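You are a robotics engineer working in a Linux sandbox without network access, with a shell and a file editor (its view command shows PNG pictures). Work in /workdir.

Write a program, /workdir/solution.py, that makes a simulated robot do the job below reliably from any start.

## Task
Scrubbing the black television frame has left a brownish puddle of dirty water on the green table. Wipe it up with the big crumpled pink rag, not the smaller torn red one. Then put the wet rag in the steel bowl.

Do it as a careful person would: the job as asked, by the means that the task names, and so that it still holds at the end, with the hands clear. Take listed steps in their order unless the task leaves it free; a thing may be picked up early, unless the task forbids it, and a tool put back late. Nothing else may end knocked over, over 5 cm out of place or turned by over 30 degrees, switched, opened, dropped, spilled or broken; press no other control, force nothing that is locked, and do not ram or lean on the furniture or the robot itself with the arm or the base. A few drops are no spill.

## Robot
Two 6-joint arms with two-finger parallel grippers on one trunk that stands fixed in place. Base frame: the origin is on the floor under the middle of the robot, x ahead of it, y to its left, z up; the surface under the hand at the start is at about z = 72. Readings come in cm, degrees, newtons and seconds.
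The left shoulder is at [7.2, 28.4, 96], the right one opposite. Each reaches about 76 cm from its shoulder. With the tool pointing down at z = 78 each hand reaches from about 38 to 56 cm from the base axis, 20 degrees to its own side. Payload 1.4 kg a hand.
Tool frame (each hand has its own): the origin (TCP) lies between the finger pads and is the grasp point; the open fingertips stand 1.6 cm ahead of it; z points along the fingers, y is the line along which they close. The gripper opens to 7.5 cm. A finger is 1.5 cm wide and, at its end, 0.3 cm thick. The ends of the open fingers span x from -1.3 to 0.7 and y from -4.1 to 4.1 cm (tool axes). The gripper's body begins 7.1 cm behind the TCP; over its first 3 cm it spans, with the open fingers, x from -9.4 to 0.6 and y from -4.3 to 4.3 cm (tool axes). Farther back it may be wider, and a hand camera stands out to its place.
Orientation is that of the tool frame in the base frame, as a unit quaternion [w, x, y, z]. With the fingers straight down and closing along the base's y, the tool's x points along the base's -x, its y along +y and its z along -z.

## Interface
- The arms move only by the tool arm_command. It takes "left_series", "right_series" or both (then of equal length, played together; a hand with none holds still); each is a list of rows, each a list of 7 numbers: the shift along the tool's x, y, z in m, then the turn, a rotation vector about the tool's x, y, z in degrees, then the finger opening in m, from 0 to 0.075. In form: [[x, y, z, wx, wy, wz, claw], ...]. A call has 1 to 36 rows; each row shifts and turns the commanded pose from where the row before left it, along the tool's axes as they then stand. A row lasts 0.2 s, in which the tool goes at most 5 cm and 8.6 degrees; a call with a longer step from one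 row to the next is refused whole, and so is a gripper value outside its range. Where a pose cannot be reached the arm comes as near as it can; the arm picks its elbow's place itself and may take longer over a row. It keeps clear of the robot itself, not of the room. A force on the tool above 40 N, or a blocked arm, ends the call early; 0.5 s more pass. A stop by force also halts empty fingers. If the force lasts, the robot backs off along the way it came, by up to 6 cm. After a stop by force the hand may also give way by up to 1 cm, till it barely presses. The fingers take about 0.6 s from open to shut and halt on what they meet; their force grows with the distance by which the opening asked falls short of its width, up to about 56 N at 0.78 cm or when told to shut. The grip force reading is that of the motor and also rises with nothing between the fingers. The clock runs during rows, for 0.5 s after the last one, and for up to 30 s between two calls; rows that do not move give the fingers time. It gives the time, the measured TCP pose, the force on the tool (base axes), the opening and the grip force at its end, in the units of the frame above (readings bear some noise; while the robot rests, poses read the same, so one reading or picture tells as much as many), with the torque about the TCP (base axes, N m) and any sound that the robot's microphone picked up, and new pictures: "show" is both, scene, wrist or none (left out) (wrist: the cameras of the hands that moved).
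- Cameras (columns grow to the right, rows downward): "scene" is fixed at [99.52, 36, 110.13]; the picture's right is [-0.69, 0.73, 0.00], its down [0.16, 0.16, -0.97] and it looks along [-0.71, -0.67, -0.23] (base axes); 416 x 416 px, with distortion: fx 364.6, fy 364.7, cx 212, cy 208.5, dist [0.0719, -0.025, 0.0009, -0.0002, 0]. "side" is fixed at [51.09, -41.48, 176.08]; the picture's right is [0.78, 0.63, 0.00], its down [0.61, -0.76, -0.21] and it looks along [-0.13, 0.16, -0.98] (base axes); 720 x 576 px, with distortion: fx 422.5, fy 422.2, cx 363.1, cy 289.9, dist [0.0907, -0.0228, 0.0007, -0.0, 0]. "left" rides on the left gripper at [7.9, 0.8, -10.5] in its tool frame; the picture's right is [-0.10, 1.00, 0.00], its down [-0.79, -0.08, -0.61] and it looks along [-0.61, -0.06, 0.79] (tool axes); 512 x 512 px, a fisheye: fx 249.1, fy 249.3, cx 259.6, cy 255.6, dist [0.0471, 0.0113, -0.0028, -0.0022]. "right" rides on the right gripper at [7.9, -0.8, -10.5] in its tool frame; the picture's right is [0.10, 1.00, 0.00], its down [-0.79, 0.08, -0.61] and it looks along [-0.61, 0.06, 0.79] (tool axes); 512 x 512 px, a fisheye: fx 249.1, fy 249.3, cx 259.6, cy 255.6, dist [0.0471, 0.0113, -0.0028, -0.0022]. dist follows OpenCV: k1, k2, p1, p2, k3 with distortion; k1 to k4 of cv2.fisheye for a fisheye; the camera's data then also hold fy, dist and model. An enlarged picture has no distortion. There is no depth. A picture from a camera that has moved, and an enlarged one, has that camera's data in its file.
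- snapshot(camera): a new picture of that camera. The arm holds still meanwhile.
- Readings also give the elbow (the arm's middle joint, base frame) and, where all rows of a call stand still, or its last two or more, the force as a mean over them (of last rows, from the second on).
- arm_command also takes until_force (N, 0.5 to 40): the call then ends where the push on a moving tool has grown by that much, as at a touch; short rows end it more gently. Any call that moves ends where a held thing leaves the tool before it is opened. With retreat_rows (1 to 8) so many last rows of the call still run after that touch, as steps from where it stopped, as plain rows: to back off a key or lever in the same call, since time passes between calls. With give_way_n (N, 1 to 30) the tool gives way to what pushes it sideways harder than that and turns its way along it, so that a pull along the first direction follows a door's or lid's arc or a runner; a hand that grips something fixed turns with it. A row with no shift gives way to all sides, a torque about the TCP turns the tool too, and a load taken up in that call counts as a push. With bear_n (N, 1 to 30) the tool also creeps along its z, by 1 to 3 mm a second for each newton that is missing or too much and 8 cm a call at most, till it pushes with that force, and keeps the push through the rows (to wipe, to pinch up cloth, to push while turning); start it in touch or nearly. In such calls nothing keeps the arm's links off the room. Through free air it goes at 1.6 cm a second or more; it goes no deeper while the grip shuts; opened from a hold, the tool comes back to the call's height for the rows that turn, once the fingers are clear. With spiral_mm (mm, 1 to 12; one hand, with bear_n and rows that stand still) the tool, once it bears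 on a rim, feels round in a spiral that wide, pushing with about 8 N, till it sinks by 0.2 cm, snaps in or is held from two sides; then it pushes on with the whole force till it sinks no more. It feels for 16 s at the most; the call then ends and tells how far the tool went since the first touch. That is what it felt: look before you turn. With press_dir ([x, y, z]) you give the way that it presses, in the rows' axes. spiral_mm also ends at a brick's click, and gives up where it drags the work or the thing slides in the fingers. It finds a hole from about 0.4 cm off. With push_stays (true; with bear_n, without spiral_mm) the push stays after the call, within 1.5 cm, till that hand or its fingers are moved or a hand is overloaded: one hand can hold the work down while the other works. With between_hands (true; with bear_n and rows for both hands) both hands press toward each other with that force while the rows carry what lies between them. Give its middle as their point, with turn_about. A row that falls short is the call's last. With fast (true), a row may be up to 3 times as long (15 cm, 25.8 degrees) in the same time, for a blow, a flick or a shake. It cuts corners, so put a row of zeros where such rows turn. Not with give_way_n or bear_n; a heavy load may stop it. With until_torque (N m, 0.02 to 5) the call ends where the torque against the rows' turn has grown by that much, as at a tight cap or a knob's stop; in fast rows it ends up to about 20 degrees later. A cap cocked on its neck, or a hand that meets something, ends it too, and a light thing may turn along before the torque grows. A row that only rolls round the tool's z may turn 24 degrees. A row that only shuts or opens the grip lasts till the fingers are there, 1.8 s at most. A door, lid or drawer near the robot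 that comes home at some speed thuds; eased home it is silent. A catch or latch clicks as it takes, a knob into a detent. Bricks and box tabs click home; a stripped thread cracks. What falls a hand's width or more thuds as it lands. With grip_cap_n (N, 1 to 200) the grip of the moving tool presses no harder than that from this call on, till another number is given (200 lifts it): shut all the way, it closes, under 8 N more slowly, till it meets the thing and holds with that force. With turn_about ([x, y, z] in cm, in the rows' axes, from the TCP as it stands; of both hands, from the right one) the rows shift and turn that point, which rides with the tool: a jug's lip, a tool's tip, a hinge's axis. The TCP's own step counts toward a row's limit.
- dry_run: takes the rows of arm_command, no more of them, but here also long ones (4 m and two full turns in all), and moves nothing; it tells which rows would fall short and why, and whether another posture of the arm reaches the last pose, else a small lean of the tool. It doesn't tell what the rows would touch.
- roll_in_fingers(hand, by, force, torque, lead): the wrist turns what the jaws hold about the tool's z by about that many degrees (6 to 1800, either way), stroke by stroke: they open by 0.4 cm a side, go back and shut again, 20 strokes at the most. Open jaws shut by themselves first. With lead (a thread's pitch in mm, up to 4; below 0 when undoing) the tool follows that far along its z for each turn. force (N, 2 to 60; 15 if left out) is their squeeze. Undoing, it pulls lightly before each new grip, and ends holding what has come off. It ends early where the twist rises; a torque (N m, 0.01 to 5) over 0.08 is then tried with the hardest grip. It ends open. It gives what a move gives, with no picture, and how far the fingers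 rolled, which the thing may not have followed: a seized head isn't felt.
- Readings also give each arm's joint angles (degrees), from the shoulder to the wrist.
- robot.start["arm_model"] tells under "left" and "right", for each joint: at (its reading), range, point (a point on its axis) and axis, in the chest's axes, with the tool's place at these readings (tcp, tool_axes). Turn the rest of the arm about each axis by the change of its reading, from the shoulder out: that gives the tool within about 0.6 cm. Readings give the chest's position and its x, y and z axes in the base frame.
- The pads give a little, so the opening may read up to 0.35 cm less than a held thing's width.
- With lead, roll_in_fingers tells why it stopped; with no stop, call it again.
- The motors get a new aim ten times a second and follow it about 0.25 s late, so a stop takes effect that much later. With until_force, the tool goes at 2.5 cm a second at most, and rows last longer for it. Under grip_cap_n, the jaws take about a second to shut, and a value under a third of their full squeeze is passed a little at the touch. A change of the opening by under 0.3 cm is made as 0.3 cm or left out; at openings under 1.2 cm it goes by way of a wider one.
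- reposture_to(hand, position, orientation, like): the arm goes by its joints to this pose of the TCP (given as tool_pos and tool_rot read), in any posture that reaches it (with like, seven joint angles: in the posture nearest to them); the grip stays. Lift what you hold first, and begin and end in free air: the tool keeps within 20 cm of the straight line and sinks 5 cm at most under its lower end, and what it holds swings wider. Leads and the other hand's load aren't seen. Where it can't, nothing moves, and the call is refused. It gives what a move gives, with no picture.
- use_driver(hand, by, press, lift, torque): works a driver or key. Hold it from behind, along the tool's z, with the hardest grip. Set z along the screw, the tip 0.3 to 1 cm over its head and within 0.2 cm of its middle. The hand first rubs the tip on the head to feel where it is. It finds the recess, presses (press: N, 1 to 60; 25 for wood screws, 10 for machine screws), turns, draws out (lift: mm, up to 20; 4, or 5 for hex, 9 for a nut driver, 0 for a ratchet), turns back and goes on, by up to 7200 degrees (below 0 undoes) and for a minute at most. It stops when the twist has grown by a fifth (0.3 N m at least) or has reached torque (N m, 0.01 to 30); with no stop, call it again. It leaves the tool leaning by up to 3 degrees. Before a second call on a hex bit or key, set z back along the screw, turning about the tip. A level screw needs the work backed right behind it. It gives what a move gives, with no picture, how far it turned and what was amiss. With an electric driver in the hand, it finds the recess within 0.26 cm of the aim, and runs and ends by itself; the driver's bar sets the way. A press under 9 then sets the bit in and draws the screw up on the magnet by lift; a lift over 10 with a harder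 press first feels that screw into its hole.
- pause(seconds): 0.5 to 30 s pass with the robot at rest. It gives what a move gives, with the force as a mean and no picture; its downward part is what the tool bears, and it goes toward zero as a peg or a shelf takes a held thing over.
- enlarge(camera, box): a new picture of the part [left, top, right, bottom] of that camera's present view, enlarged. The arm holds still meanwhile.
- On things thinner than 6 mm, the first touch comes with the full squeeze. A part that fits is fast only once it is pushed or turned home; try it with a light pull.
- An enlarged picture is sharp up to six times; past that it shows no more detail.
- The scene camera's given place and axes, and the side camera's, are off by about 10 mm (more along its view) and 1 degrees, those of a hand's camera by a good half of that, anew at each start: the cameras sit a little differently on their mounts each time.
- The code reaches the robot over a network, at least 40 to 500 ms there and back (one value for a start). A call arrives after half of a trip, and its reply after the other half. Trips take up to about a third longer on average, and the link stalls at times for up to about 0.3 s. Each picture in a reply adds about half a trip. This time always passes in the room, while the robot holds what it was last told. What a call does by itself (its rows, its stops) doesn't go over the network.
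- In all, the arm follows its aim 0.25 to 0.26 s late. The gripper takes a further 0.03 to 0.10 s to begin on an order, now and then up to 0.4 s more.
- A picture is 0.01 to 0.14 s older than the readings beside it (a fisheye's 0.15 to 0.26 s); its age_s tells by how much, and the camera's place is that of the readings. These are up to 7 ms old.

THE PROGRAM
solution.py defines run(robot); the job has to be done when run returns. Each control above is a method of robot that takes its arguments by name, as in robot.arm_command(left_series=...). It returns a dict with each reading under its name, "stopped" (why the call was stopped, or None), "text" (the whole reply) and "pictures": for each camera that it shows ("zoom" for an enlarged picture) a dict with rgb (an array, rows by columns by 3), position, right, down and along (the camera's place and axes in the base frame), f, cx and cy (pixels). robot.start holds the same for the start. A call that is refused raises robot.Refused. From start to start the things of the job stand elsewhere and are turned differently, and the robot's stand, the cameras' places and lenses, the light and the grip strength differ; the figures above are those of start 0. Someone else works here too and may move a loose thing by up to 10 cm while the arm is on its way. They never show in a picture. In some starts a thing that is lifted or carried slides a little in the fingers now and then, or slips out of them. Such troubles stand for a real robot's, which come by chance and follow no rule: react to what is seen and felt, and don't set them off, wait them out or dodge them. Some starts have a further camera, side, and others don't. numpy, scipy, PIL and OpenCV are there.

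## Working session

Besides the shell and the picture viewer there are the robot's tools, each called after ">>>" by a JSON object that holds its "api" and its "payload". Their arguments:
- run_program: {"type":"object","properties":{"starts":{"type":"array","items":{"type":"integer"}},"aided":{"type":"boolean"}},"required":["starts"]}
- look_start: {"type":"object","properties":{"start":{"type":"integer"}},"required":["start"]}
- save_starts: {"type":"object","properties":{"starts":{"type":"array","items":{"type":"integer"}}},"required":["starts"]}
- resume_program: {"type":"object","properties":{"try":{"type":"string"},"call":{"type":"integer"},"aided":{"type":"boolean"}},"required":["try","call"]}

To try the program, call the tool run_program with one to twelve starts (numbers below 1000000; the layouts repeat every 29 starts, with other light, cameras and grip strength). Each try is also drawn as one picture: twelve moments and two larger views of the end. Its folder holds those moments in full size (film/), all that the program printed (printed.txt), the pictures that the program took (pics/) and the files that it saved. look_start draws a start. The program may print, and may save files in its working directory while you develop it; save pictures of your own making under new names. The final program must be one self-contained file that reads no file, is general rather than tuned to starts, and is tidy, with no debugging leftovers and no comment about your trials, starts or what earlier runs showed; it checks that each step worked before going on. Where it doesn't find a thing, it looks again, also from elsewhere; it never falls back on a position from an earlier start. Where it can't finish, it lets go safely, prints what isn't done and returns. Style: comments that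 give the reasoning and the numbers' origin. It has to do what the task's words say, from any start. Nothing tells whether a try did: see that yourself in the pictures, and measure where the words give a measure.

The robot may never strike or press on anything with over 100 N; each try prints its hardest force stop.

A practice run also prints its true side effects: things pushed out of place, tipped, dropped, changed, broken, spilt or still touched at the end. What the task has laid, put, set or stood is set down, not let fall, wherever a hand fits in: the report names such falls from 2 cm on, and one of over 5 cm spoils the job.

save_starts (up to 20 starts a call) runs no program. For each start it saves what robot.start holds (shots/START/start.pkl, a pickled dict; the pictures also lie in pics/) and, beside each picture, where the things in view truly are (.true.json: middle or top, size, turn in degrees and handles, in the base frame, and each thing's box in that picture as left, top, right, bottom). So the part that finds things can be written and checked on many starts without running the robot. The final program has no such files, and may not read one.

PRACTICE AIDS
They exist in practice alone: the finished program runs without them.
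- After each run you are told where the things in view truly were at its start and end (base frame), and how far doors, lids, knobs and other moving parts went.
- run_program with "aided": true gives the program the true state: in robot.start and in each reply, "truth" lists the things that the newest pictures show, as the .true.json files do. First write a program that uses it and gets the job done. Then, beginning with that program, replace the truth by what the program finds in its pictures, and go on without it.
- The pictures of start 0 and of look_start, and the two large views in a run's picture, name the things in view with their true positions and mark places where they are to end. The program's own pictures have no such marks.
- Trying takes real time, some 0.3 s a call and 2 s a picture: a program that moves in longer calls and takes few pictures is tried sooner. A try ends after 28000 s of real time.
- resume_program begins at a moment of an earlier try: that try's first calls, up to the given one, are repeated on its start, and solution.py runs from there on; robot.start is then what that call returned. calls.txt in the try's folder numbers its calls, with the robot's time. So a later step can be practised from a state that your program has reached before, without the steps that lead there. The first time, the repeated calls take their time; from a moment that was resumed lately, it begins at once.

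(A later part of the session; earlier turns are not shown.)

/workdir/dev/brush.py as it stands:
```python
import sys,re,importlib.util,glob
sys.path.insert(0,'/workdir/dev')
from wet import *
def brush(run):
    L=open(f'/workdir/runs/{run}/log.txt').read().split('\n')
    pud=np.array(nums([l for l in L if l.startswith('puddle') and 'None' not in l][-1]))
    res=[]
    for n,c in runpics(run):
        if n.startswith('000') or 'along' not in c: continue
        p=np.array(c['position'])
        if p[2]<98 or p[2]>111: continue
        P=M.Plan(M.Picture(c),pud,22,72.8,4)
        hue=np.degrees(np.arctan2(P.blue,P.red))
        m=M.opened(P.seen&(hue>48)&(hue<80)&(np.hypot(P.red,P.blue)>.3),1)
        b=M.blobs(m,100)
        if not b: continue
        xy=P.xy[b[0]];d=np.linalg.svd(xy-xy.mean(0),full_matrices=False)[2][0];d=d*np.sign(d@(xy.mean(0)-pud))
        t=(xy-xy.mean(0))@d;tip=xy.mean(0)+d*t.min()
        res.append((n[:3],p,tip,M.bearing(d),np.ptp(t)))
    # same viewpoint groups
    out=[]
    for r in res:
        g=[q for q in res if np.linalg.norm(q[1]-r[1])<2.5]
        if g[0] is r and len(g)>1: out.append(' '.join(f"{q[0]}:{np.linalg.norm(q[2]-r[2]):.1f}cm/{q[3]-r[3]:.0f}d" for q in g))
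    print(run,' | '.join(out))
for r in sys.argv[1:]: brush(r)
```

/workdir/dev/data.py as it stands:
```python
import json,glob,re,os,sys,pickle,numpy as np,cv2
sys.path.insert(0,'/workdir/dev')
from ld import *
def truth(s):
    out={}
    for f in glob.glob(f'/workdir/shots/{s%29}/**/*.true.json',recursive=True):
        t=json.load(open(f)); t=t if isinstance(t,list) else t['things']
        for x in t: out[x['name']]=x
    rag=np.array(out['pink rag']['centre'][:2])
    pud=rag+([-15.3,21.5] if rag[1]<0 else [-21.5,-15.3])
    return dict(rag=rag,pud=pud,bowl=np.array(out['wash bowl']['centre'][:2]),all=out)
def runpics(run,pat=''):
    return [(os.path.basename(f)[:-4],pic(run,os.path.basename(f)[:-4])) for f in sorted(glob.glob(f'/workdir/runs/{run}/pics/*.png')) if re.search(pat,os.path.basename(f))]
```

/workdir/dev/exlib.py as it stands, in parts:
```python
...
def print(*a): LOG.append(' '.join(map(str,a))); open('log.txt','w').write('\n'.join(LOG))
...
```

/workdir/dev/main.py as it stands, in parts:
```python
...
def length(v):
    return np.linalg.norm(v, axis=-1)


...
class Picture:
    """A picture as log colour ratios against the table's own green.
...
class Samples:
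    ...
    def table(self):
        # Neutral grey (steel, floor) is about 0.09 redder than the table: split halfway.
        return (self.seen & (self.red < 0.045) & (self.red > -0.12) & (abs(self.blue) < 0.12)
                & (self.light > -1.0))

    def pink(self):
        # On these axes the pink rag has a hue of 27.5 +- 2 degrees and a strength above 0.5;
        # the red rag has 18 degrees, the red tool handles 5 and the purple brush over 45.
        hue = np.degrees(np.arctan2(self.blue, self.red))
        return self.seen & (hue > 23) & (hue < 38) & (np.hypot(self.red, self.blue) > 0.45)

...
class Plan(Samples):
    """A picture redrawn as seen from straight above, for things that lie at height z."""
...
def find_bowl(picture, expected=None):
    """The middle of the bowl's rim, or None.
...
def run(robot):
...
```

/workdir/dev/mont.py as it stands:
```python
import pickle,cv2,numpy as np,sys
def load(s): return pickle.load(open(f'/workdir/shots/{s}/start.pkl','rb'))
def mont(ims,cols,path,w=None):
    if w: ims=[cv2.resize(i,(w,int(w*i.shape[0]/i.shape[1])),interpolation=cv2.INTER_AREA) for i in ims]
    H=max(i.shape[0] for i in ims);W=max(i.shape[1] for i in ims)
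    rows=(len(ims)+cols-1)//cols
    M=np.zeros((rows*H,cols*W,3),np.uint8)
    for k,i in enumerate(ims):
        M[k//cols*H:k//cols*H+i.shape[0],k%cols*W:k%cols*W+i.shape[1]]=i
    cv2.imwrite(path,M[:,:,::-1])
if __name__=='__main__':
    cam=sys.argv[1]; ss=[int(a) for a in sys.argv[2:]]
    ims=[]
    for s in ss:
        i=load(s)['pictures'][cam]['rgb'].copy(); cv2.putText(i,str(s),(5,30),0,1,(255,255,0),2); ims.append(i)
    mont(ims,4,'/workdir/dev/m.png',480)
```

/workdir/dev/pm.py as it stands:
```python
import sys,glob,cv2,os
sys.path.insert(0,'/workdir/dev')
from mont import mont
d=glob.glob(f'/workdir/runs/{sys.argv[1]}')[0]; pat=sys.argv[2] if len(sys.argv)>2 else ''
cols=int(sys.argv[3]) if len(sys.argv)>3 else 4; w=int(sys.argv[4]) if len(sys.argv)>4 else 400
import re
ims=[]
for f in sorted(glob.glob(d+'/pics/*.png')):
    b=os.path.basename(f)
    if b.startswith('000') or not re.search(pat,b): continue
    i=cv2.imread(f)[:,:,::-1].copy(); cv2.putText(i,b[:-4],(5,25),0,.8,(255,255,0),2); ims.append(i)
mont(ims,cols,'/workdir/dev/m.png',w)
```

>>> {"api": "run_program", "payload": {"starts": [100,101,107,109,120,121,122,123,124,125,126,128]}}

```text
start 100: the program ran to its end; ended at 153 s after 77 calls; force stops 0; side effects: none; picture: runs/010_start100/film.png
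truly, at the start (base frame, cm): pink rag middle [72.1, -45.8, 73.0], its own corners [[73.0, -37.0, 72.6], [62.8, -49.4, 72.1], [80.3, -58.6, 72.1], [82.2, -45.2, 72.1]], 77% lying open; wash bowl middle [34.4, -7.0, 76.5], turned 7.0 degrees
truly, at the end (base frame, cm): pink rag middle [36.2, -5.8, 74.5], its own corners [[34.3, -6.7, 72.4], [35.2, -11.4, 75.4], [37.8, -9.7, 72.6], [36.4, -0.9, 74.6]], 18% lying open; wash bowl middle [34.4, -7.0, 76.5], turned 7.0 degrees
truly, parts that move: pliers handle turns from 0 (shut) to 32 (open) degrees: 0.1 at the start, 0.1 to 0.1 on the way, 0.1 at the end; television channel up key slides from 0 (shut) to 2 (open) mm: -0 at the start, -0 to -0 on the way, -0 at the end; television channel down key slides from 0 (shut) to 2 (open) mm: -0 at the start, -0 to -0 on the way, -0 at the end; television volume up key slides from 0 (shut) to 2 (open) mm: -0 at the start, -0 to -0 on the way, -0 at the end; television volume down key slides from 0 (shut) to 2 (open) mm: -0 at the start, -0 to -0 on the way, -0 at the end; television menu key slides from 0 (shut) to 2 (open) mm: -0 at the start, -0 to -0 on the way, -0 at the end; television power key slides from 0 (shut) to 2 (open) mm: -0 at the start, -0 to -0 on the way, -0 at the end; front box flap turns from -90 (shut) to 112 (open) degrees: 112.2 at the start, 112.2 to 112.2 on the way, 112.2 at the end
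wipes 3 left 0.125 misses 0 t 153.3

start 101: the program ran to its end; ended at 170 s after 76 calls; force stops 0; side effects: none; picture: runs/010_start101/film.png
truly, at the start (base frame, cm): pink rag middle [74.0, 43.9, 73.0], its own corners [[65.3, 44.7, 72.6], [77.7, 34.5, 72.1], [86.9, 52.1, 72.1], [73.5, 54.0, 72.1]], 77% lying open; wash bowl middle [34.9, 7.4, 76.5], turned 118.0 degrees; television front frame middle [36.6, 57.8, 88.4], turned -26.0 degrees; purple toothbrush middle [53.2, 42.6, 72.8], turned 69.0 degrees; television channel up key middle [43.0, 61.8, 74.4], slid to -0.0 (shut 0.0, open 0.2); television channel down key middle [41.3, 62.6, 74.4], slid to -0.0 (shut 0.0, open 0.2); television volume up key middle [39.6, 63.5, 74.4], slid to -0.0 (shut 0.0, open 0.2); television volume down key middle [37.9, 64.3, 74.4], slid to -0.0 (shut 0.0, open 0.2); television menu key middle [36.2, 65.2, 74.4], slid to -0.0 (shut 0.0, open 0.2); television power key middle [34.5, 66.0, 74.4], slid to -0.0 (shut 0.0, open 0.2)
truly, at the end (base frame, cm): pink rag middle [35.0, 7.9, 74.8], its own corners [[34.6, 12.2, 77.8], [31.3, 4.6, 75.0], [38.2, 4.1, 72.9], [36.3, 12.5, 73.6]], 19% lying open; wash bowl middle [34.9, 7.4, 76.5], turned 118.0 degrees; purple toothbrush middle [53.0, 42.6, 72.8], turned 68.0 degrees; television front frame middle [36.6, 57.8, 88.4], turned -26.0 degrees; television channel up key middle [43.0, 61.8, 74.4], slid to -0.0 (shut 0.0, open 0.2); small red screwdriver middle [61.5, 57.2, 72.6], turned 77.0 degrees; steel scriber middle [65.1, 43.4, 72.3], turned 65.0 degrees
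truly, parts that move: television channel up key slides from 0 (shut) to 2 (open) mm: -0 at the start, -0 to -0 on the way, -0 at the end; television channel down key slides from 0 (shut) to 2 (open) mm: -0 at the start, -0 to -0 on the way, -0 at the end; television volume up key slides from 0 (shut) to 2 (open) mm: -0 at the start, -0 to -0 on the way, -0 at the end; television volume down key slides from 0 (shut) to 2 (open) mm: -0 at the start, -0 to -0 on the way, -0 at the end; television menu key slides from 0 (shut) to 2 (open) mm: -0 at the start, -0 to -0 on the way, -0 at the end; television power key slides from 0 (shut) to 2 (open) mm: -0 at the start, -0 to -0 on the way, -0 at the end; pliers handle turns from 0 (shut) to 32 (open) degrees: 0.1 at the start, 0.1 to 0.1 on the way, 0.1 at the end
wipes 3 left 0.125 misses 0 t 170.2

start 107: the program ran to its end; ended at 156 s after 74 calls; force stops 2, the hardest at 40 N; side effects: none; picture: runs/010_start107/film.png
truly, at the start (base frame, cm): pink rag middle [72.1, -45.8, 73.0], its own corners [[73.0, -37.0, 72.6], [62.8, -49.4, 72.1], [80.3, -58.6, 72.1], [82.2, -45.2, 72.1]], 77% lying open; wash bowl middle [30.6, -13.4, 76.5], turned 108.0 degrees
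truly, at the end (base frame, cm): pink rag middle [30.9, -13.1, 74.6], its own corners [[28.8, -7.3, 74.9], [27.9, -16.5, 77.9], [26.0, -16.0, 73.6], [35.4, -14.5, 73.5]], 21% lying open; wash bowl middle [30.6, -13.4, 76.5], turned 108.0 degrees
truly, parts that move: pliers handle turns from 0 (shut) to 32 (open) degrees: 0.1 at the start, 0.1 to 0.1 on the way, 0.1 at the end; television channel up key slides from 0 (shut) to 2 (open) mm: -0 at the start, -0 to -0 on the way, -0 at the end; television channel down key slides from 0 (shut) to 2 (open) mm: -0 at the start, -0 to -0 on the way, -0 at the end; television volume up key slides from 0 (shut) to 2 (open) mm: -0 at the start, -0 to -0 on the way, -0 at the end; television volume down key slides from 0 (shut) to 2 (open) mm: -0 at the start, -0 to -0 on the way, -0 at the end; television menu key slides from 0 (shut) to 2 (open) mm: -0 at the start, -0 to -0 on the way, -0 at the end; front box flap turns from -90 (shut) to 112 (open) degrees: 112.2 at the start, 112.2 to 112.2 on the way, 112.2 at the end; television power key slides from 0 (shut) to 2 (open) mm: -0 at the start, -0 to -0 on the way, -0 at the end
wipes 3 left 0.1875 misses 0 t 156.2

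start 109: the program ran to its end; ended at 151 s after 71 calls; force stops 0; side effects: none; picture: runs/010_start109/film.png
truly, at the start (base frame, cm): pink rag middle [67.0, 50.9, 73.0], its own corners [[58.2, 51.8, 72.6], [70.6, 41.6, 72.1], [79.8, 59.2, 72.1], [66.4, 61.0, 72.1]], 77% lying open; wash bowl middle [28.4, 11.3, 76.5], turned -70.0 degrees; television front frame middle [29.5, 64.8, 88.4], turned -26.0 degrees; purple toothbrush middle [46.1, 49.6, 72.8], turned 69.0 degrees; television channel up key middle [36.0, 68.9, 74.4], slid to -0.0 (shut 0.0, open 0.2); television channel down key middle [34.3, 69.7, 74.4], slid to -0.0 (shut 0.0, open 0.2); television volume up key middle [32.6, 70.5, 74.4], slid to -0.0 (shut 0.0, open 0.2)
truly, at the end (base frame, cm): pink rag middle [28.1, 9.9, 74.8], its own corners [[26.5, 14.7, 72.6], [30.7, 8.4, 73.0], [33.9, 4.8, 78.4], [29.1, 10.0, 73.0]], 18% lying open; wash bowl middle [28.4, 11.3, 76.5], turned -70.0 degrees; purple toothbrush middle [46.1, 49.6, 72.8], turned 69.0 degrees; steel scriber middle [58.0, 50.5, 72.3], turned 66.0 degrees; television front frame middle [29.5, 64.8, 88.4], turned -26.0 degrees; small red screwdriver middle [54.5, 64.2, 72.6], turned 77.0 degrees
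truly, parts that move: television channel up key slides from 0 (shut) to 2 (open) mm: -0 at the start, -0 to -0 on the way, -0 at the end; television channel down key slides from 0 (shut) to 2 (open) mm: -0 at the start, -0 to -0 on the way, -0 at the end; television volume up key slides from 0 (shut) to 2 (open) mm: -0 at the start, -0 to -0 on the way, -0 at the end; television volume down key slides from 0 (shut) to 2 (open) mm: -0 at the start, -0 to -0 on the way, -0 at the end; television menu key slides from 0 (shut) to 2 (open) mm: -0 at the start, -0 to -0 on the way, -0 at the end; television power key slides from 0 (shut) to 2 (open) mm: -0 at the start, -0 to -0 on the way, -0 at the end; pliers handle turns from 0 (shut) to 32 (open) degrees: 0.1 at the start, 0.1 to 0.1 on the way, 0.1 at the end; front box flap turns from -90 (shut) to 112 (open) degrees: 112.2 at the start, 112.2 to 112.2 on the way, 112.2 at the end
wipes 3 left 0.0 misses 0 t 150.9

start 120: the program ran to its end; ended at 125 s after 61 calls; force stops 1, the hardest at 40 N; side effects: none; picture: runs/010_start120/film.png
truly, at the start (base frame, cm): pink rag middle [68.6, -42.2, 73.0], its own corners [[69.4, -33.5, 72.6], [59.3, -45.9, 72.1], [76.8, -55.1, 72.1], [78.7, -41.7, 72.1]], 77% lying open; wash bowl middle [38.6, -3.7, 76.5], turned -70.0 degrees; white offcut of wire middle [63.5, -54.8, 72.1]; steel scriber middle [68.1, -33.3, 72.3], turned -24.0 degrees
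truly, at the end (base frame, cm): pink rag middle [38.4, -4.0, 74.7], its own corners [[34.5, -2.6, 72.6], [39.8, -8.3, 73.9], [42.0, -5.9, 72.4], [38.2, 1.2, 73.9]], 18% lying open; wash bowl middle [38.6, -3.7, 76.5], turned -70.0 degrees; steel scriber middle [68.1, -33.3, 72.3], turned -24.0 degrees; purple toothbrush middle [69.5, -21.5, 72.8], turned -26.0 degrees
truly, parts that move: pliers handle turns from 0 (shut) to 32 (open) degrees: 0.1 at the start, 0.1 to 0.1 on the way, 0.1 at the end; television volume up key slides from 0 (shut) to 2 (open) mm: -0 at the start, -0 to -0 on the way, -0 at the end; television volume down key slides from 0 (shut) to 2 (open) mm: -0 at the start, -0 to -0 on the way, -0 at the end; television menu key slides from 0 (shut) to 2 (open) mm: -0 at the start, -0 to -0 on the way, -0 at the end; television channel up key slides from 0 (shut) to 2 (open) mm: -0 at the start, -0 to -0 on the way, -0 at the end; television channel down key slides from 0 (shut) to 2 (open) mm: -0 at the start, -0 to -0 on the way, -0 at the end; television power key slides from 0 (shut) to 2 (open) mm: -0 at the start, -0 to -0 on the way, -0 at the end; front box flap turns from -90 (shut) to 112 (open) degrees: 112.2 at the start, 112.2 to 112.2 on the way, 112.2 at the end
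wipes 2 left 0.0 misses 0 t 124.5

start 121: the program ran to its end; ended at 111 s after 69 calls; force stops 0; side effects: none; picture: runs/010_start121/film.png
truly, at the start (base frame, cm): pink rag middle [65.1, -45.8, 73.0], its own corners [[65.9, -37.0, 72.6], [55.7, -49.4, 72.1], [73.3, -58.6, 72.1], [75.2, -45.2, 72.1]], 77% lying open; wash bowl middle [32.0, -8.3, 76.5], turned 117.0 degrees
truly, at the end (base frame, cm): pink rag middle [32.3, -8.6, 74.7], its own corners [[30.3, -9.1, 72.5], [29.0, -12.8, 76.9], [31.7, -11.0, 72.4], [35.0, -2.0, 75.9]], 24% lying open; wash bowl middle [32.0, -8.3, 76.5], turned 117.0 degrees; purple toothbrush middle [64.1, -25.0, 72.8], turned -22.0 degrees; steel scriber middle [64.6, -36.8, 72.3], turned -24.0 degrees
truly, parts that move: pliers handle turns from 0 (shut) to 32 (open) degrees: 0.1 at the start, 0.1 to 0.1 on the way, 0.1 at the end; television channel up key slides from 0 (shut) to 2 (open) mm: -0 at the start, -0 to -0 on the way, -0 at the end; television channel down key slides from 0 (shut) to 2 (open) mm: -0 at the start, -0 to -0 on the way, -0 at the end; television volume up key slides from 0 (shut) to 2 (open) mm: -0 at the start, -0 to -0 on the way, -0 at the end; television volume down key slides from 0 (shut) to 2 (open) mm: -0 at the start, -0 to -0 on the way, -0 at the end; front box flap turns from -90 (shut) to 112 (open) degrees: 112.2 at the start, 112.2 to 112.2 on the way, 112.2 at the end
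wipes 2 left 0.0 misses 1 t 110.7

start 122: the program ran to its end; ended at 110 s after 56 calls; force stops 0; side effects: none; picture: runs/010_start122/film.png
truly, at the start (base frame, cm): pink rag middle [68.6, -49.3, 73.0], its own corners [[69.4, -40.6, 72.6], [59.3, -52.9, 72.1], [76.8, -62.2, 72.1], [78.7, -48.7, 72.1]], 77% lying open; wash bowl middle [37.8, -8.8, 76.5], turned 52.0 degrees
truly, at the end (base frame, cm): pink rag middle [36.1, -9.2, 74.9], its own corners [[31.9, -9.4, 74.6], [35.9, -15.5, 75.3], [41.3, -9.5, 72.4], [37.0, -6.7, 72.4]], 20% lying open; wash bowl middle [37.8, -8.8, 76.5], turned 52.0 degrees; purple toothbrush middle [67.9, -28.0, 72.8], turned -27.0 degrees
truly, parts that move: pliers handle turns from 0 (shut) to 32 (open) degrees: 0.1 at the start, 0.1 to 0.1 on the way, 0.1 at the end; television channel up key slides from 0 (shut) to 2 (open) mm: -0 at the start, -0 to -0 on the way, -0 at the end; television channel down key slides from 0 (shut) to 2 (open) mm: -0 at the start, -0 to -0 on the way, -0 at the end; television volume up key slides from 0 (shut) to 2 (open) mm: -0 at the start, -0 to -0 on the way, -0 at the end; television volume down key slides from 0 (shut) to 2 (open) mm: -0 at the start, -0 to -0 on the way, -0 at the end; front box flap turns from -90 (shut) to 112 (open) degrees: 112.2 at the start, 112.2 to 112.2 on the way, 112.2 at the end
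wipes 2 left 0.0 misses 0 t 109.6

start 123: the program ran to its end; ended at 112 s after 59 calls; force stops 0; side effects: none; picture: runs/010_start123/film.png
truly, at the start (base frame, cm): pink rag middle [68.6, -49.3, 73.0], its own corners [[69.4, -40.6, 72.6], [59.3, -52.9, 72.1], [76.8, -62.2, 72.1], [78.7, -48.7, 72.1]], 77% lying open; wash bowl middle [29.1, -17.3, 76.5], turned -49.0 degrees
truly, at the end (base frame, cm): pink rag middle [28.7, -17.5, 74.8], its own corners [[23.7, -18.1, 73.6], [26.8, -20.8, 73.6], [29.3, -18.8, 72.4], [30.9, -13.2, 72.8]], 20% lying open; wash bowl middle [29.1, -17.3, 76.5], turned -49.0 degrees; purple toothbrush middle [69.1, -28.7, 72.8], turned -26.0 degrees
truly, parts that move: pliers handle turns from 0 (shut) to 32 (open) degrees: 0.1 at the start, 0.1 to 0.1 on the way, 0.1 at the end; television channel up key slides from 0 (shut) to 2 (open) mm: -0 at the start, -0 to -0 on the way, -0 at the end; television channel down key slides from 0 (shut) to 2 (open) mm: -0 at the start, -0 to -0 on the way, -0 at the end; television volume up key slides from 0 (shut) to 2 (open) mm: -0 at the start, -0 to -0 on the way, -0 at the end; television volume down key slides from 0 (shut) to 2 (open) mm: -0 at the start, -0 to -0 on the way, -0 at the end; television menu key slides from 0 (shut) to 2 (open) mm: -0 at the start, -0 to -0 on the way, -0 at the end; television power key slides from 0 (shut) to 2 (open) mm: -0 at the start, -0 to -0 on the way, -0 at the end; front box flap turns from -90 (shut) to 112 (open) degrees: 112.2 at the start, 112.2 to 112.2 on the way, 112.2 at the end
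wipes 2 left 0.203125 misses 0 t 112.2

start 124: the program ran to its end; ended at 110 s after 61 calls; force stops 1, the hardest at 40 N; side effects: none; picture: runs/010_start124/film.png
truly, at the start (base frame, cm): pink rag middle [65.1, -45.8, 73.0], its own corners [[65.9, -37.0, 72.6], [55.7, -49.4, 72.1], [73.3, -58.6, 72.1], [75.1, -45.2, 72.1]], 77% lying open; wash bowl middle [43.4, -4.5, 76.5], turned -131.0 degrees
truly, at the end (base frame, cm): pink rag middle [42.4, -4.6, 74.7], its own corners [[39.7, -4.8, 72.6], [45.2, -8.6, 72.9], [43.8, -3.0, 72.4], [47.2, -0.7, 73.6]], 19% lying open; wash bowl middle [43.4, -4.5, 76.5], turned -131.0 degrees; purple toothbrush middle [64.4, -25.9, 72.8], turned -14.0 degrees; steel scriber middle [64.6, -36.8, 72.3], turned -24.0 degrees
truly, parts that move: pliers handle turns from 0 (shut) to 32 (open) degrees: 0.1 at the start, 0.1 to 0.1 on the way, 0.1 at the end; front box flap turns from -90 (shut) to 112 (open) degrees: 112.2 at the start, 112.2 to 112.2 on the way, 112.2 at the end; television channel up key slides from 0 (shut) to 2 (open) mm: -0 at the start, -0 to -0 on the way, -0 at the end; television channel down key slides from 0 (shut) to 2 (open) mm: -0 at the start, -0 to -0 on the way, -0 at the end; television volume up key slides from 0 (shut) to 2 (open) mm: -0 at the start, -0 to -0 on the way, -0 at the end; television volume down key slides from 0 (shut) to 2 (open) mm: -0 at the start, -0 to -0 on the way, -0 at the end; television menu key slides from 0 (shut) to 2 (open) mm: -0 at the start, -0 to -0 on the way, -0 at the end; television power key slides from 0 (shut) to 2 (open) mm: -0 at the start, -0 to -0 on the way, -0 at the end
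wipes 2 left 0.0 misses 0 t 110.4

start 125: the program ran to its end; ended at 128 s after 69 calls; force stops 0; side effects: none; picture: runs/010_start125/film.png
truly, at the start (base frame, cm): pink rag middle [61.5, -49.3, 73.0], its own corners [[62.4, -40.6, 72.6], [52.2, -52.9, 72.1], [69.7, -62.2, 72.1], [71.6, -48.7, 72.1]], 77% lying open; wash bowl middle [31.5, -11.3, 76.5], turned 55.0 degrees; purple toothbrush middle [60.2, -28.4, 72.8], turned -21.0 degrees; steel scriber middle [61.0, -40.3, 72.3], turned -24.0 degrees; white offcut of wire middle [56.4, -61.9, 72.1]; pliers handle middle [67.2, -44.2, 72.6], turned to 0.1 degrees (shut 0.0, open 32.0)
truly, at the end (base frame, cm): pink rag middle [32.2, -12.4, 74.4], its own corners [[32.4, -12.0, 72.4], [32.5, -14.1, 72.5], [34.3, -8.3, 72.8], [33.8, -7.7, 72.9]], 18% lying open; wash bowl middle [31.5, -11.3, 76.5], turned 55.0 degrees; purple toothbrush middle [60.9, -28.9, 72.8], turned -18.0 degrees; steel scriber middle [61.0, -40.3, 72.3], turned -24.0 degrees; small red screwdriver middle [74.8, -36.8, 72.6], turned -13.0 degrees; pliers handle middle [67.2, -44.2, 72.6], turned to 0.1 degrees (shut 0.0, open 32.0); red pliers middle [68.8, -42.6, 72.6], turned -32.0 degrees
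truly, parts that move: pliers handle turns from 0 (shut) to 32 (open) degrees: 0.1 at the start, 0.1 to 0.1 on the way, 0.1 at the end; television power key slides from 0 (shut) to 2 (open) mm: -0 at the start, -0 to -0 on the way, -0 at the end; television channel up key slides from 0 (shut) to 2 (open) mm: -0 at the start, -0 to -0 on the way, -0 at the end; television channel down key slides from 0 (shut) to 2 (open) mm: -0 at the start, -0 to -0 on the way, -0 at the end; television volume up key slides from 0 (shut) to 2 (open) mm: -0 at the start, -0 to -0 on the way, -0 at the end; television volume down key slides from 0 (shut) to 2 (open) mm: -0 at the start, -0 to -0 on the way, -0 at the end; television menu key slides from 0 (shut) to 2 (open) mm: -0 at the start, -0 to -0 on the way, -0 at the end; front box flap turns from -90 (shut) to 112 (open) degrees: 112.2 at the start, 112.2 to 112.2 on the way, 112.2 at the end
wipes 3 left 0.0 misses 0 t 127.6

start 126: the program ran to its end; ended at 100 s after 56 calls; force stops 0; side effects: none; picture: runs/010_start126/film.png
truly, at the start (base frame, cm): pink rag middle [65.1, -45.8, 73.0], its own corners [[65.9, -37.0, 72.6], [55.7, -49.4, 72.1], [73.3, -58.6, 72.1], [75.2, -45.2, 72.1]], 77% lying open; wash bowl middle [41.2, -5.5, 76.5], turned 64.0 degrees; white offcut of wire middle [60.0, -58.4, 72.1]; steel scriber middle [64.6, -36.8, 72.3], turned -24.0 degrees; purple toothbrush middle [63.8, -24.9, 72.8], turned -21.0 degrees
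truly, at the end (base frame, cm): pink rag middle [39.9, -5.5, 74.4], its own corners [[36.1, -4.3, 73.5], [42.1, -10.9, 73.7], [41.6, -6.3, 72.4], [42.3, -1.3, 72.9]], 21% lying open; wash bowl middle [41.2, -5.5, 76.5], turned 64.0 degrees; purple toothbrush middle [64.2, -24.3, 72.8], turned -28.0 degrees; steel scriber middle [64.6, -36.8, 72.3], turned -24.0 degrees
truly, parts that move: pliers handle turns from 0 (shut) to 32 (open) degrees: 0.1 at the start, 0.1 to 0.1 on the way, 0.1 at the end; television channel up key slides from 0 (shut) to 2 (open) mm: -0 at the start, -0 to -0 on the way, -0 at the end; television channel down key slides from 0 (shut) to 2 (open) mm: -0 at the start, -0 to -0 on the way, -0 at the end; front box flap turns from -90 (shut) to 112 (open) degrees: 112.2 at the start, 112.2 to 112.2 on the way, 112.2 at the end; television volume up key slides from 0 (shut) to 2 (open) mm: -0 at the start, -0 to -0 on the way, -0 at the end; television volume down key slides from 0 (shut) to 2 (open) mm: -0 at the start, -0 to -0 on the way, -0 at the end
wipes 2 left 0.0 misses 0 t 99.9

start 128: the program ran to its end; ended at 80 s after 49 calls; force stops 0; side effects: none; picture: runs/010_start128/film.png
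truly, at the start (base frame, cm): pink rag middle [58.0, -59.9, 73.0], its own corners [[58.8, -51.2, 72.6], [48.7, -63.5, 72.1], [66.2, -72.8, 72.1], [68.1, -59.3, 72.1]], 77% lying open; wash bowl middle [30.0, -12.0, 76.5], turned -78.0 degrees; purple toothbrush middle [56.7, -39.0, 72.8], turned -21.0 degrees; steel scriber middle [57.5, -50.9, 72.3], turned -24.0 degrees
truly, at the end (base frame, cm): pink rag middle [58.0, -59.9, 73.0], its own corners [[58.8, -51.2, 72.6], [48.7, -63.5, 72.1], [66.2, -72.8, 72.1], [68.1, -59.3, 72.1]], 77% lying open; wash bowl middle [30.0, -12.0, 76.5], turned -78.0 degrees; purple toothbrush middle [56.7, -39.0, 72.8], turned -21.0 degrees; steel scriber middle [57.5, -50.9, 72.3], turned -24.0 degrees; small red screwdriver middle [71.3, -47.4, 72.6], turned -13.0 degrees
truly, parts that move: pliers handle turns from 0 (shut) to 32 (open) degrees: 0.1 at the start, 0.1 to 0.1 on the way, 0.1 at the end; television channel up key slides from 0 (shut) to 2 (open) mm: -0 at the start, -0 to -0 on the way, -0 at the end; front box flap turns from -90 (shut) to 112 (open) degrees: 112.2 at the start, 112.2 to 112.2 on the way, 112.2 at the end; television channel down key slides from 0 (shut) to 2 (open) mm: -0 at the start, -0 to -0 on the way, -0 at the end
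Giving up: the fingers get no hold on the rag.
Not done: the puddle is not wiped up.
Not done: the rag is not in the bowl.
wipes 0 left 43.125 misses 8 t 79.7
```

```bash
cd /workdir; cut -c1-140 runs/010_start128/log.txt | head -50; grep -H -B1 -E "passed its|reach" runs/010_start*/log.txt | grep -v STOP | sed 's/runs.010_start//; s/.log.txt//' | cut -c1-150; python3 dev/pm.py 010_start128 '^0[0-2]' 4 400
```

```text
   rim 0.57 [ 32.11 -13.03] 9.1
   rim 0.91 [ 30.18 -11.92] 9.95
   rim 0.91 [ 29.93 -12.18] 10.04
bearings [ 56.9 -61.1] [ 42.93 -37.64] [ 30.18 -12.18]
  l t 3.2 cmd [33.03 30.   97.  ] tilt 28.0 off [-0.03 -0.01 -0.12] F [3.8, -0.6, 3.0] w 7.49 0.0
  r t 5.3 cmd [ 30.73 -40.9   97.  ] tilt 38.0 off [0.07 0.1  0.04] F [2.2, -1.3, 1.5] w 2.03 0.1
   rim 0.49 [ 52.58 -60.64] 8.64
bowl [ 52.58 -60.64] shift 53.39
  r t 7.7 cmd [ 42.93 -37.64  87.  ] tilt 10.0 off [ 0.05 -0.05  0.17] F [-2.6, 0.8, 0.6] w 2.03 0.1
puddle [ 42.9  -39.32]
posture 10 28.6 0
  r t 9.4 cmd [ 42.9  -39.32  80.  ] tilt 10.0 off [0.43 0.14 0.57] F [0.0, -0.2, 1.8] w 2.03 0.1
  r t 11.0 cmd [ 42.9  -39.32  87.  ] tilt 10.0 off [-0.23  0.21 -0.5 ] F [-1.0, 0.5, -2.9] w 2.03 0.0
puddle low [ 42.7  -39.32]
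water 43.12 clutter 55 6.41
  r t 13.3 cmd [ 47.56 -57.84  87.  ] tilt 36.0 off [-0.09  0.28  0.13] F [-1.2, 1.1, 0.8] w 2.03 0.0
SEARCH pink rag
  r t 15.7 cmd [ 47.56 -57.84  97.  ] tilt 36.0 off [-0.09  0.25 -1.04] F [-0.2, 1.0, -4.6] w 2.03 0.2
  r t 18.6 cmd [ 33.03 -30.    97.  ] tilt 28.0 off [ 0.13 -0.13  0.02] F [4.3, -1.6, 2.3] w 2.03 0.0
  r t 21.8 cmd [ 47.16 -56.82  87.  ] tilt 36.0 off [-0.05  0.32  0.1 ] F [-6.6, 6.1, 0.8] w 2.03 0.0
SEARCH pink rag
  r t 24.2 cmd [ 47.16 -56.82  97.  ] tilt 36.0 off [-0.04  0.24 -0.99] F [0.0, 1.2, -3.9] w 2.03 0.1
  r t 27.1 cmd [ 33.03 -30.    97.  ] tilt 28.0 off [ 0.37 -0.04  0.06] F [3.5, -2.5, -0.5] w 2.03 0.1
  r t 30.4 cmd [ 47.25 -56.74  87.  ] tilt 36.0 off [-0.09  0.42  0.33] F [-5.2, 2.7, 0.9] w 2.03 0.0
SEARCH pink rag
  r t 32.8 cmd [ 47.25 -56.74  97.  ] tilt 36.0 off [ 0.24  0.27 -0.84] F [-4.2, 4.6, -4.6] w 2.03 0.1
  r t 35.7 cmd [ 33.03 -30.    97.  ] tilt 28.0 off [ 0.45 -0.18  0.11] F [5.0, -0.7, 2.0] w 2.03 0.1
  r t 38.9 cmd [ 47.12 -56.8   87.  ] tilt 36.0 off [-0.02  0.31  0.25] F [-5.7, 4.5, -1.1] w 2.03 0.1
SEARCH pink rag
  r t 41.4 cmd [ 47.12 -56.8   97.  ] tilt 36.0 off [ 0.07  0.28 -0.93] F [-1.6, 1.7, -4.1] w 2.03 0.0
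  r t 44.3 cmd [ 33.03 -30.    97.  ] tilt 28.0 off [0.38 0.01 0.15] F [3.5, -1.1, -1.7] w 2.03 0.0
  r t 47.5 cmd [ 47.21 -56.8   87.  ] tilt 36.0 off [0.14 0.48 0.36] F [-7.5, 4.4, 0.2] w 2.03 0.0
SEARCH pink rag
  r t 50.0 cmd [ 47.21 -56.8   97.  ] tilt 36.0 off [ 0.07  0.29 -0.88] F [-2.2, 1.3, -4.1] w 2.03 0.3
  r t 52.8 cmd [ 33.03 -30.    97.  ] tilt 28.0 off [ 0.26 -0.12  0.13] F [4.4, -1.8, 1.9] w 2.03 0.1
  r t 56.1 cmd [ 47.27 -56.86  87.  ] tilt 36.0 off [-0.08  0.37  0.23] F [-7.3, 4.7, -0.9] w 2.03 0.1
SEARCH pink rag
  r t 58.4 cmd [ 47.27 -56.86  97.  ] tilt 36.0 off [ 0.17  0.31 -0.9 ] F [-4.4, 3.3, -4.7] w 2.03 0.0
  r t 61.3 cmd [ 33.03 -30.    97.  ] tilt 28.0 off [ 0.32 -0.07  0.12] F [4.2, 0.5, 2.8] w 2.03 0.0
  r t 64.7 cmd [ 47.06 -56.69  87.  ] tilt 36.0 off [0.09 0.4  0.32] F [0.2, 0.1, 0.1] w 2.03 0.0
SEARCH pink rag
  r t 67.0 cmd [ 47.06 -56.69  97.  ] tilt 36.0 off [ 0.32  0.32 -0.94] F [-0.1, 1.1, -3.5] w 2.03 0.1
  r t 69.9 cmd [ 33.03 -30.    97.  ] tilt 28.0 off [0.3  0.02 0.19] F [4.2, -1.0, 1.5] w 2.03 0.1
  r t 73.1 cmd [ 47.25 -56.81  87.  ] tilt 36.0 off [-0.1   0.43  0.13] F [-6.5, 5.3, -0.4] w 2.03 0.0
SEARCH pink rag
  r t 75.5 cmd [ 47.25 -56.81  97.  ] tilt 36.0 off [ 0.08  0.33 -1.07] F [-1.2, 1.0, -3.4] w 2.03 0.1
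  r t 78.5 cmd [ 33.03 -30.    97.  ] tilt 28.0 off [0.33 0.1  0.06] F [1.4, -1.8, -0.6] w 2.03 0.1
  r t 79.7 cmd [ 33.03 -30.    97.  ] tilt 28.0 off [0.33 0.12 0.05] F [1.9, -1.1, 1.1] w 2.03 0.2
107-  r t 128.6 cmd [ 57.14 -20.34  95.  ] tilt 16.0 off [-0.35  0.06 -1.14] F [-2.2, -1.7, -2.8] w 0.34 60.0
107:  r t 132.2 cmd [ 52.48 -41.73  95.  ] tilt 14.0 off [0.35 2.03 0.3 ] F [-1.0, -0.8, -0.6] w 0.34 60.1 stopped in row 13 (right hand): the force o
--
107-  r t 136.0 cmd [ 52.48 -41.73 103.  ] tilt 25.0 off [-0.19  0.19 -1.5 ] F [-7.5, 1.5, -6.6] w 0.34 60.0
107:  r t 139.6 cmd [ 31.28 -12.57 103.  ] tilt 18.0 off [ 5.57 -6.63 -0.04] F [-0.1, -0.2, -0.9] w 0.34 60.1 stopped in row 14 (right hand): the forc
--
120-  r t 100.0 cmd [ 53.56 -37.88 103.  ] tilt 25.0 off [-0.1   0.06 -0.64] F [-5.2, 1.3, -4.5] w 0.22 51.1
120:  r t 103.1 cmd [ 39.18  -4.9  103.  ] tilt 18.0 off [  6.41 -14.7   -0.34] F [0.3, 0.1, 0.3] w 0.22 50.9 stopped in row 11 (right hand): the forc
--
124-  r t 82.0 cmd [ 48.48 -22.35  72.4 ] tilt 10.0 off [2.72 0.35 1.58] F [5.2, 0.0, 5.2] w 0.23 13.4
124:  r t 84.7 cmd [ 48.48 -22.35  95.  ] tilt 10.0 off [-0.34 -0.22 -4.85] F [0.4, 0.1, 0.5] w 0.23 13.3 stopped in row 10 (right hand): the force on
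```

View /workdir/dev/m.png

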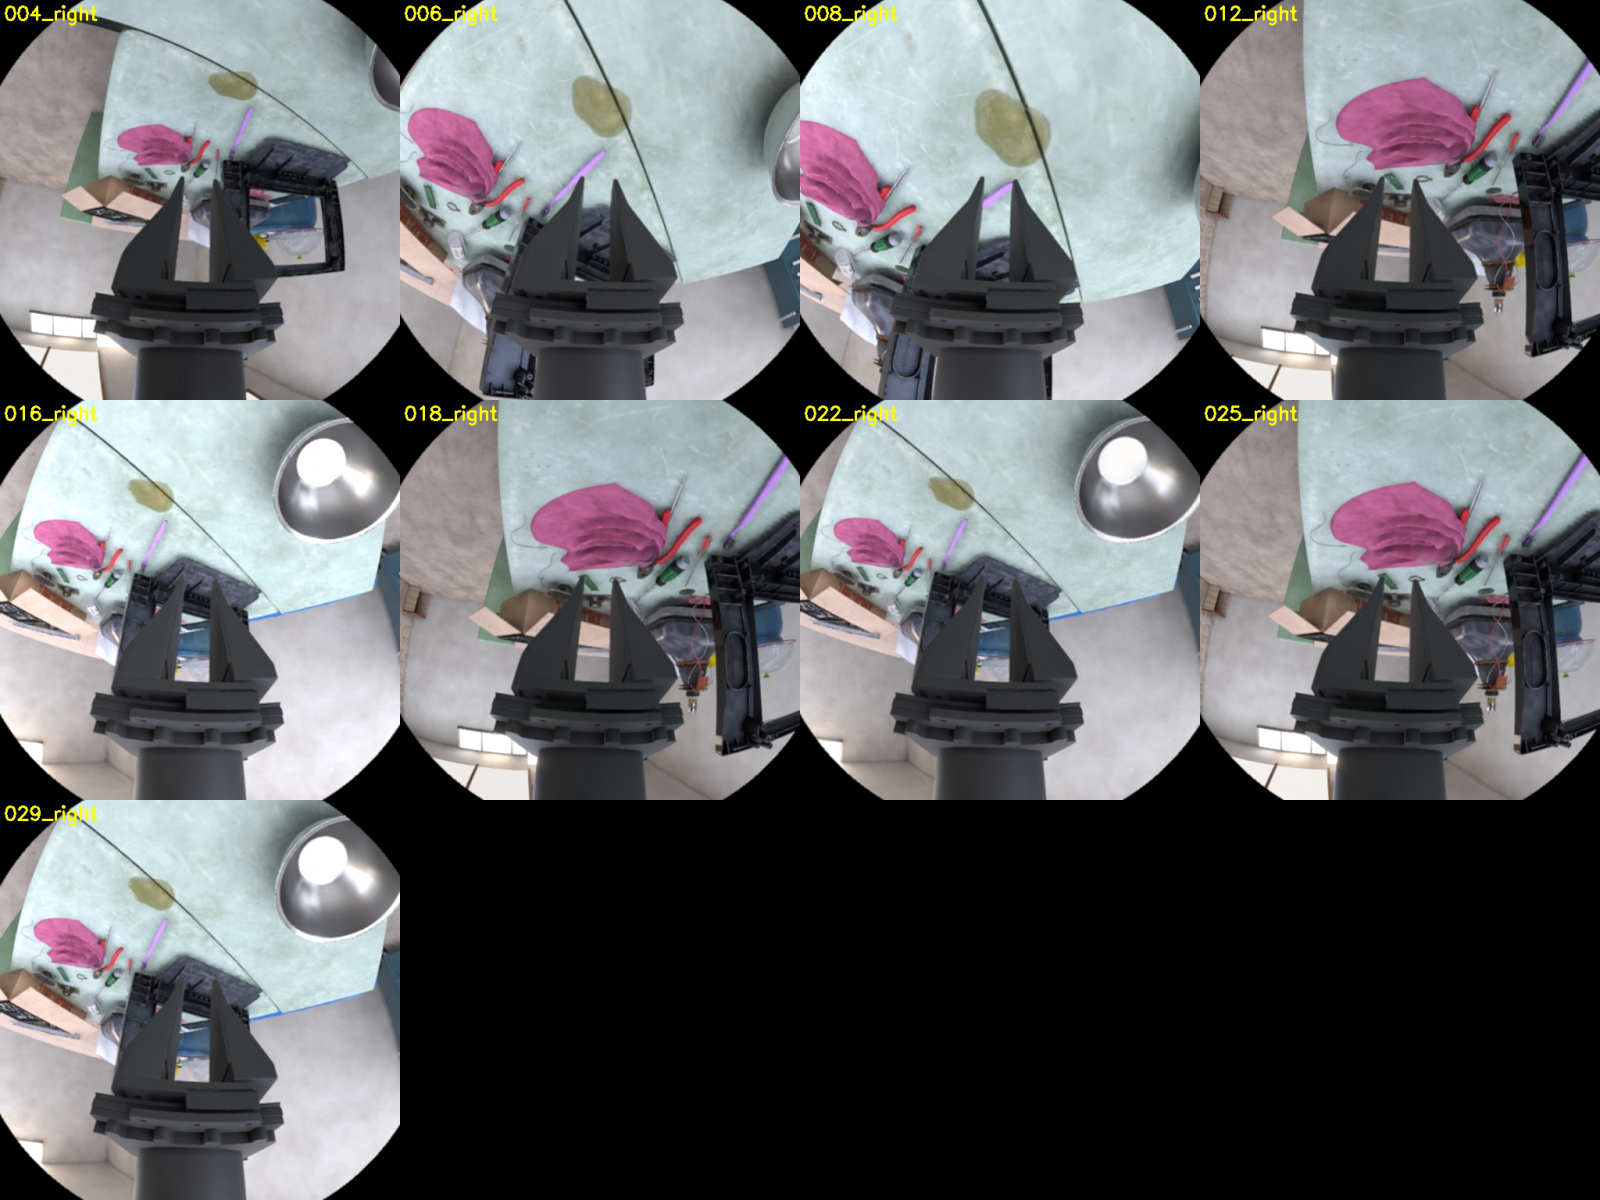

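```bash
cd /workdir && cat > dev/bowls.py <<'E'
import sys,pickle,glob
sys.path.insert(0,'/workdir/dev')
from wet import *
from multiprocessing import Pool
M.note=lambda *a:None
def one(run):
    s=int(run.split('start')[1]);b=truth(s)['bowl'];out=[]
    for n,c in runpics(run):
        if 'along' not in c: continue
        P=M.Picture(c);rec=[]
        M.note=lambda *a:rec.append(a)
        f=M.find_bowl(P);r0=rec[-1] if rec else None;rec.clear()
        g=M.find_bowl(P,b+[1.5,-1]);r1=rec[-1] if rec else None
        out.append((run,n,f,r0,g,r1,b,np.array(c['position'])))
    return out
if __name__=='__main__':
    runs=sorted(os.path.basename(d) for p in sys.argv[1:] for d in glob.glob('/workdir/runs/'+p))
    R=sum(Pool(2).map(one,runs),[]);pickle.dump(R,open('/tmp/bowls.pkl','wb'))
    print(len(R),'pictures; found free',sum(r[2] is not None for r in R),'tracked',sum(r[4] is not None for r in R))
    for r in R:
        for k,f,x in (('free',r[2],r[3]),('track',r[4],r[5])):
            if f is not None and np.linalg.norm(f-r[6])>6.5: print(r[0],r[1],k,np.round(f-r[6],1),[np.round(v,2) for v in x[1:]],'eye',np.round(r[7]-[*r[6],0]))
E
time python3 dev/bowls.py '009_*' '010_*'
```

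```text
641 pictures; found free 312 tracked 461
009_start104 000_scene free [5.2 7.7] [np.float64(0.6), array([43.47, -0.41]), np.float64(10.82)] eye [ 73.  81. 120.]
009_start116 000_scene free [6.4 1.4] [np.float64(0.46), array([39.41, -8.44]), np.float64(10.04)] eye [117.  30. 125.]
009_start116 000_scene track [6.4 1.4] [np.float64(0.46), array([39.41, -8.44]), np.float64(10.04)] eye [117.  30. 125.]
009_start89 000_scene free [5.9 7.5] [np.float64(0.56), array([41.72, -1.81]), np.float64(11.12)] eye [ 80.  79. 117.]
009_start89 000_scene track [6.  7.6] [np.float64(0.58), array([41.83, -1.66]), np.float64(11.13)] eye [ 80.  79. 117.]
010_start122 000_scene free [4.1 5.3] [np.float64(0.58), array([41.94, -3.49]), np.float64(11.14)] eye [ 57.  52. 104.]
010_start122 000_scene track [4.6 5.8] [np.float64(0.6), array([42.44, -2.96]), np.float64(11.22)] eye [ 57.  52. 104.]
010_start128 004_right free [ 22.6 -48.6] [np.float64(0.49), array([ 52.58, -60.64]), np.float64(8.64)] eye [-11. -24. 100.]
010_start128 004_right track [ 22.6 -48.6] [np.float64(0.49), array([ 52.58, -60.64]), np.float64(8.64)] eye [-11. -24. 100.]
real	0m32.618s
user	1m1.395s
sys	0m0.910s
```

```bash
cd /workdir && cat > dev/bowls2.py <<'E'
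import sys,pickle
sys.path.insert(0,'/workdir/dev')
from wet import *
R=pickle.load(open('/tmp/bowls.pkl','rb'));out=[]
for run,n,f,r0,g,r1,b,eye in R:
    if g is None: continue
    c=pic(run,n);P=M.Picture(c);rad=r1[3];centre=eye[:2]+(g-eye[:2])*rad/10
    pl=M.Plan(P,centre,rad,81,2);ins=(M.length(pl.xy-centre)<rad-1)&pl.seen
    out.append((pl.table()[ins].mean(),pl.pink()[ins].mean(),ins.sum()/4,run,n,np.linalg.norm(g-b),r1[1]))
out.sort(reverse=True)
for o in out[:14]: print([np.round(x,2) if not isinstance(x,str) else x for x in o])
print(np.percentile([o[0] for o in out],[50,90,99]))
E
python3 dev/bowls2.py | sed 's/np.float64//g'; python3 dev/brush.py $(cd runs; ls -d 010_* | grep -v 128); for s in 100 101 109 107 120 121 122 123 124 125 126; do echo $s $(grep "^pinch" runs/010_start$s/log.txt | tail -1 | sed 's/area.*inset/inset/') $(grep "^inspect" runs/010_start$s/log.txt | sed 's/.*area//; s/judged/j/' | tr '\n' ' '); done; python3 dev/wet.py $(cd runs; ls -d 010_* | grep -v 128) && python3 -c "
import cv2,numpy as np
i=cv2.imread('/workdir/dev/m.png');h=182*6;a=i[:h];b=np.zeros_like(a);b[:i.shape[0]-h]=i[h:];o=np.hstack([a[:,:182*5],b[:,:182*5]]);cv2.imwrite('/workdir/dev/m.png',o)"
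```

```text
[(0.26), (0.0), (262.5), '009_start89', '000_left', (2.26), (0.54)]
[(0.16), (0.09), (158.5), '010_start120', '075_right', (1.1), (0.28)]
[(0.13), (0.1), (180.75), '009_start98', '076_right', (3.35), (0.3)]
[(0.08), (0.0), (290.75), '009_start98', '000_right', (2.93), (0.6)]
[(0.07), (0.0), (191.5), '009_start117', '000_left', (0.87), (0.49)]
[(0.07), (0.0), (52.75), '009_start116', '009_right', (3.77), (0.28)]
[(0.05), (0.24), (287.25), '009_start98', '073_right', (1.47), (0.56)]
[(0.01), (0.0), (262.5), '010_start125', '000_right', (2.54), (0.59)]
[(0.01), (0.0), (325.75), '010_start122', '000_scene', (7.46), (0.6)]
[(0.01), (0.92), (182.5), '010_start128', '004_right', (53.62), (0.49)]
[(0.01), (0.0), (208.0), '010_start124', '008_right', (2.6), (0.53)]
[(0.01), (0.03), (323.75), '010_start100', '093_right', (3.7), (0.37)]
[(0.01), (0.0), (245.75), '009_start102', '000_left', (1.57), (0.9)]
[(0.0), (0.0), (267.0), '010_start125', '000_left', (2.58), (0.72)]
[0.         0.         0.06748667]
010_start100 
010_start101 045:0.0cm/0d 082:4.5cm/-1d
010_start107 027:0.0cm/0d 043:1.0cm/-2d 059:3.1cm/-11d 074:3.3cm/-10d 077:3.2cm/-11d | 045:0.0cm/0d 061:2.3cm/-9d
010_start109 028:0.0cm/0d 044:0.3cm/0d 060:0.3cm/-0d
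010_start120 026:0.0cm/0d 043:8.4cm/6d 059:7.0cm/-2d | 028:0.0cm/0d 045:0.4cm/4d | 065:0.0cm/0d 067:0.5cm/0d | 070:0.0cm/0d 078:0.3cm/-0d
010_start121 039:0.0cm/0d 055:0.6cm/-1d 070:0.8cm/-1d
010_start122 026:0.0cm/0d 041:0.2cm/-0d 056:1.3cm/-6d | 062:0.0cm/0d 070:0.3cm/0d
010_start123 066:0.0cm/0d 074:0.3cm/-0d
010_start124 026:0.0cm/0d 041:1.8cm/6d 058:6.2cm/7d | 028:0.0cm/0d 043:4.8cm/7d
010_start125 
010_start126 
100 pinch at [ 67.18 -46.98] middle [ 80.13 -48.31] inset 1.8 30.77 j 1.0 7.88 j 1.0 0.12 j 1.0
101 pinch at [68.68 40.19] middle [75.74 43.83] inset 2.5 13.48 j 0.99 1.67 j 0.99 0.12 j 0.99
109 pinch at [66.15 50.3 ] middle [71.83 51.54] inset 5.0 8.41 j 0.93 1.5 j 0.94 0.0 j 0.92
107 pinch at [ 67.41 -46.16] middle [ 70.14 -47.15] inset 5.6 16.45 j 0.99 3.5 j 1.0 0.19 j 1.0
120 pinch at [ 67.9 -43.25] middle [ 69.75 -43.64] inset 7.8 8.72 j 0.92 0.0 j 0.95
121 pinch at [ 62.68 -42.98] middle [ 63.15 -43.21] inset 6.5 10.39 j 0.98 0.0 j 0.99
122 pinch at [ 66.46 -49.04] middle [ 66.17 -49.58] inset 7.0 6.59 j 0.98 0.0 j 0.99
123 pinch at [ 66.18 -50.02] middle [ 68.84 -51.07] inset 7.1 15.14 j 0.94 0.2 j 0.92
124 pinch at [ 66.43 -47.53] middle [ 65.96 -47.63] inset 7.6 8.25 j 0.82 0.0 j 0.81 0.0 j 0.99
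125 pinch at [ 65.04 -52.47] middle [ 65.71 -52.55] inset 7.5 11.25 j 0.98 0.56 j 0.99 0.0 j 0.99
126 pinch at [ 64.69 -47.18] middle [ 64.66 -47.4 ] inset 7.0 8.69 j 0.92 0.0 j 0.91
(2002, 910, 3)
```

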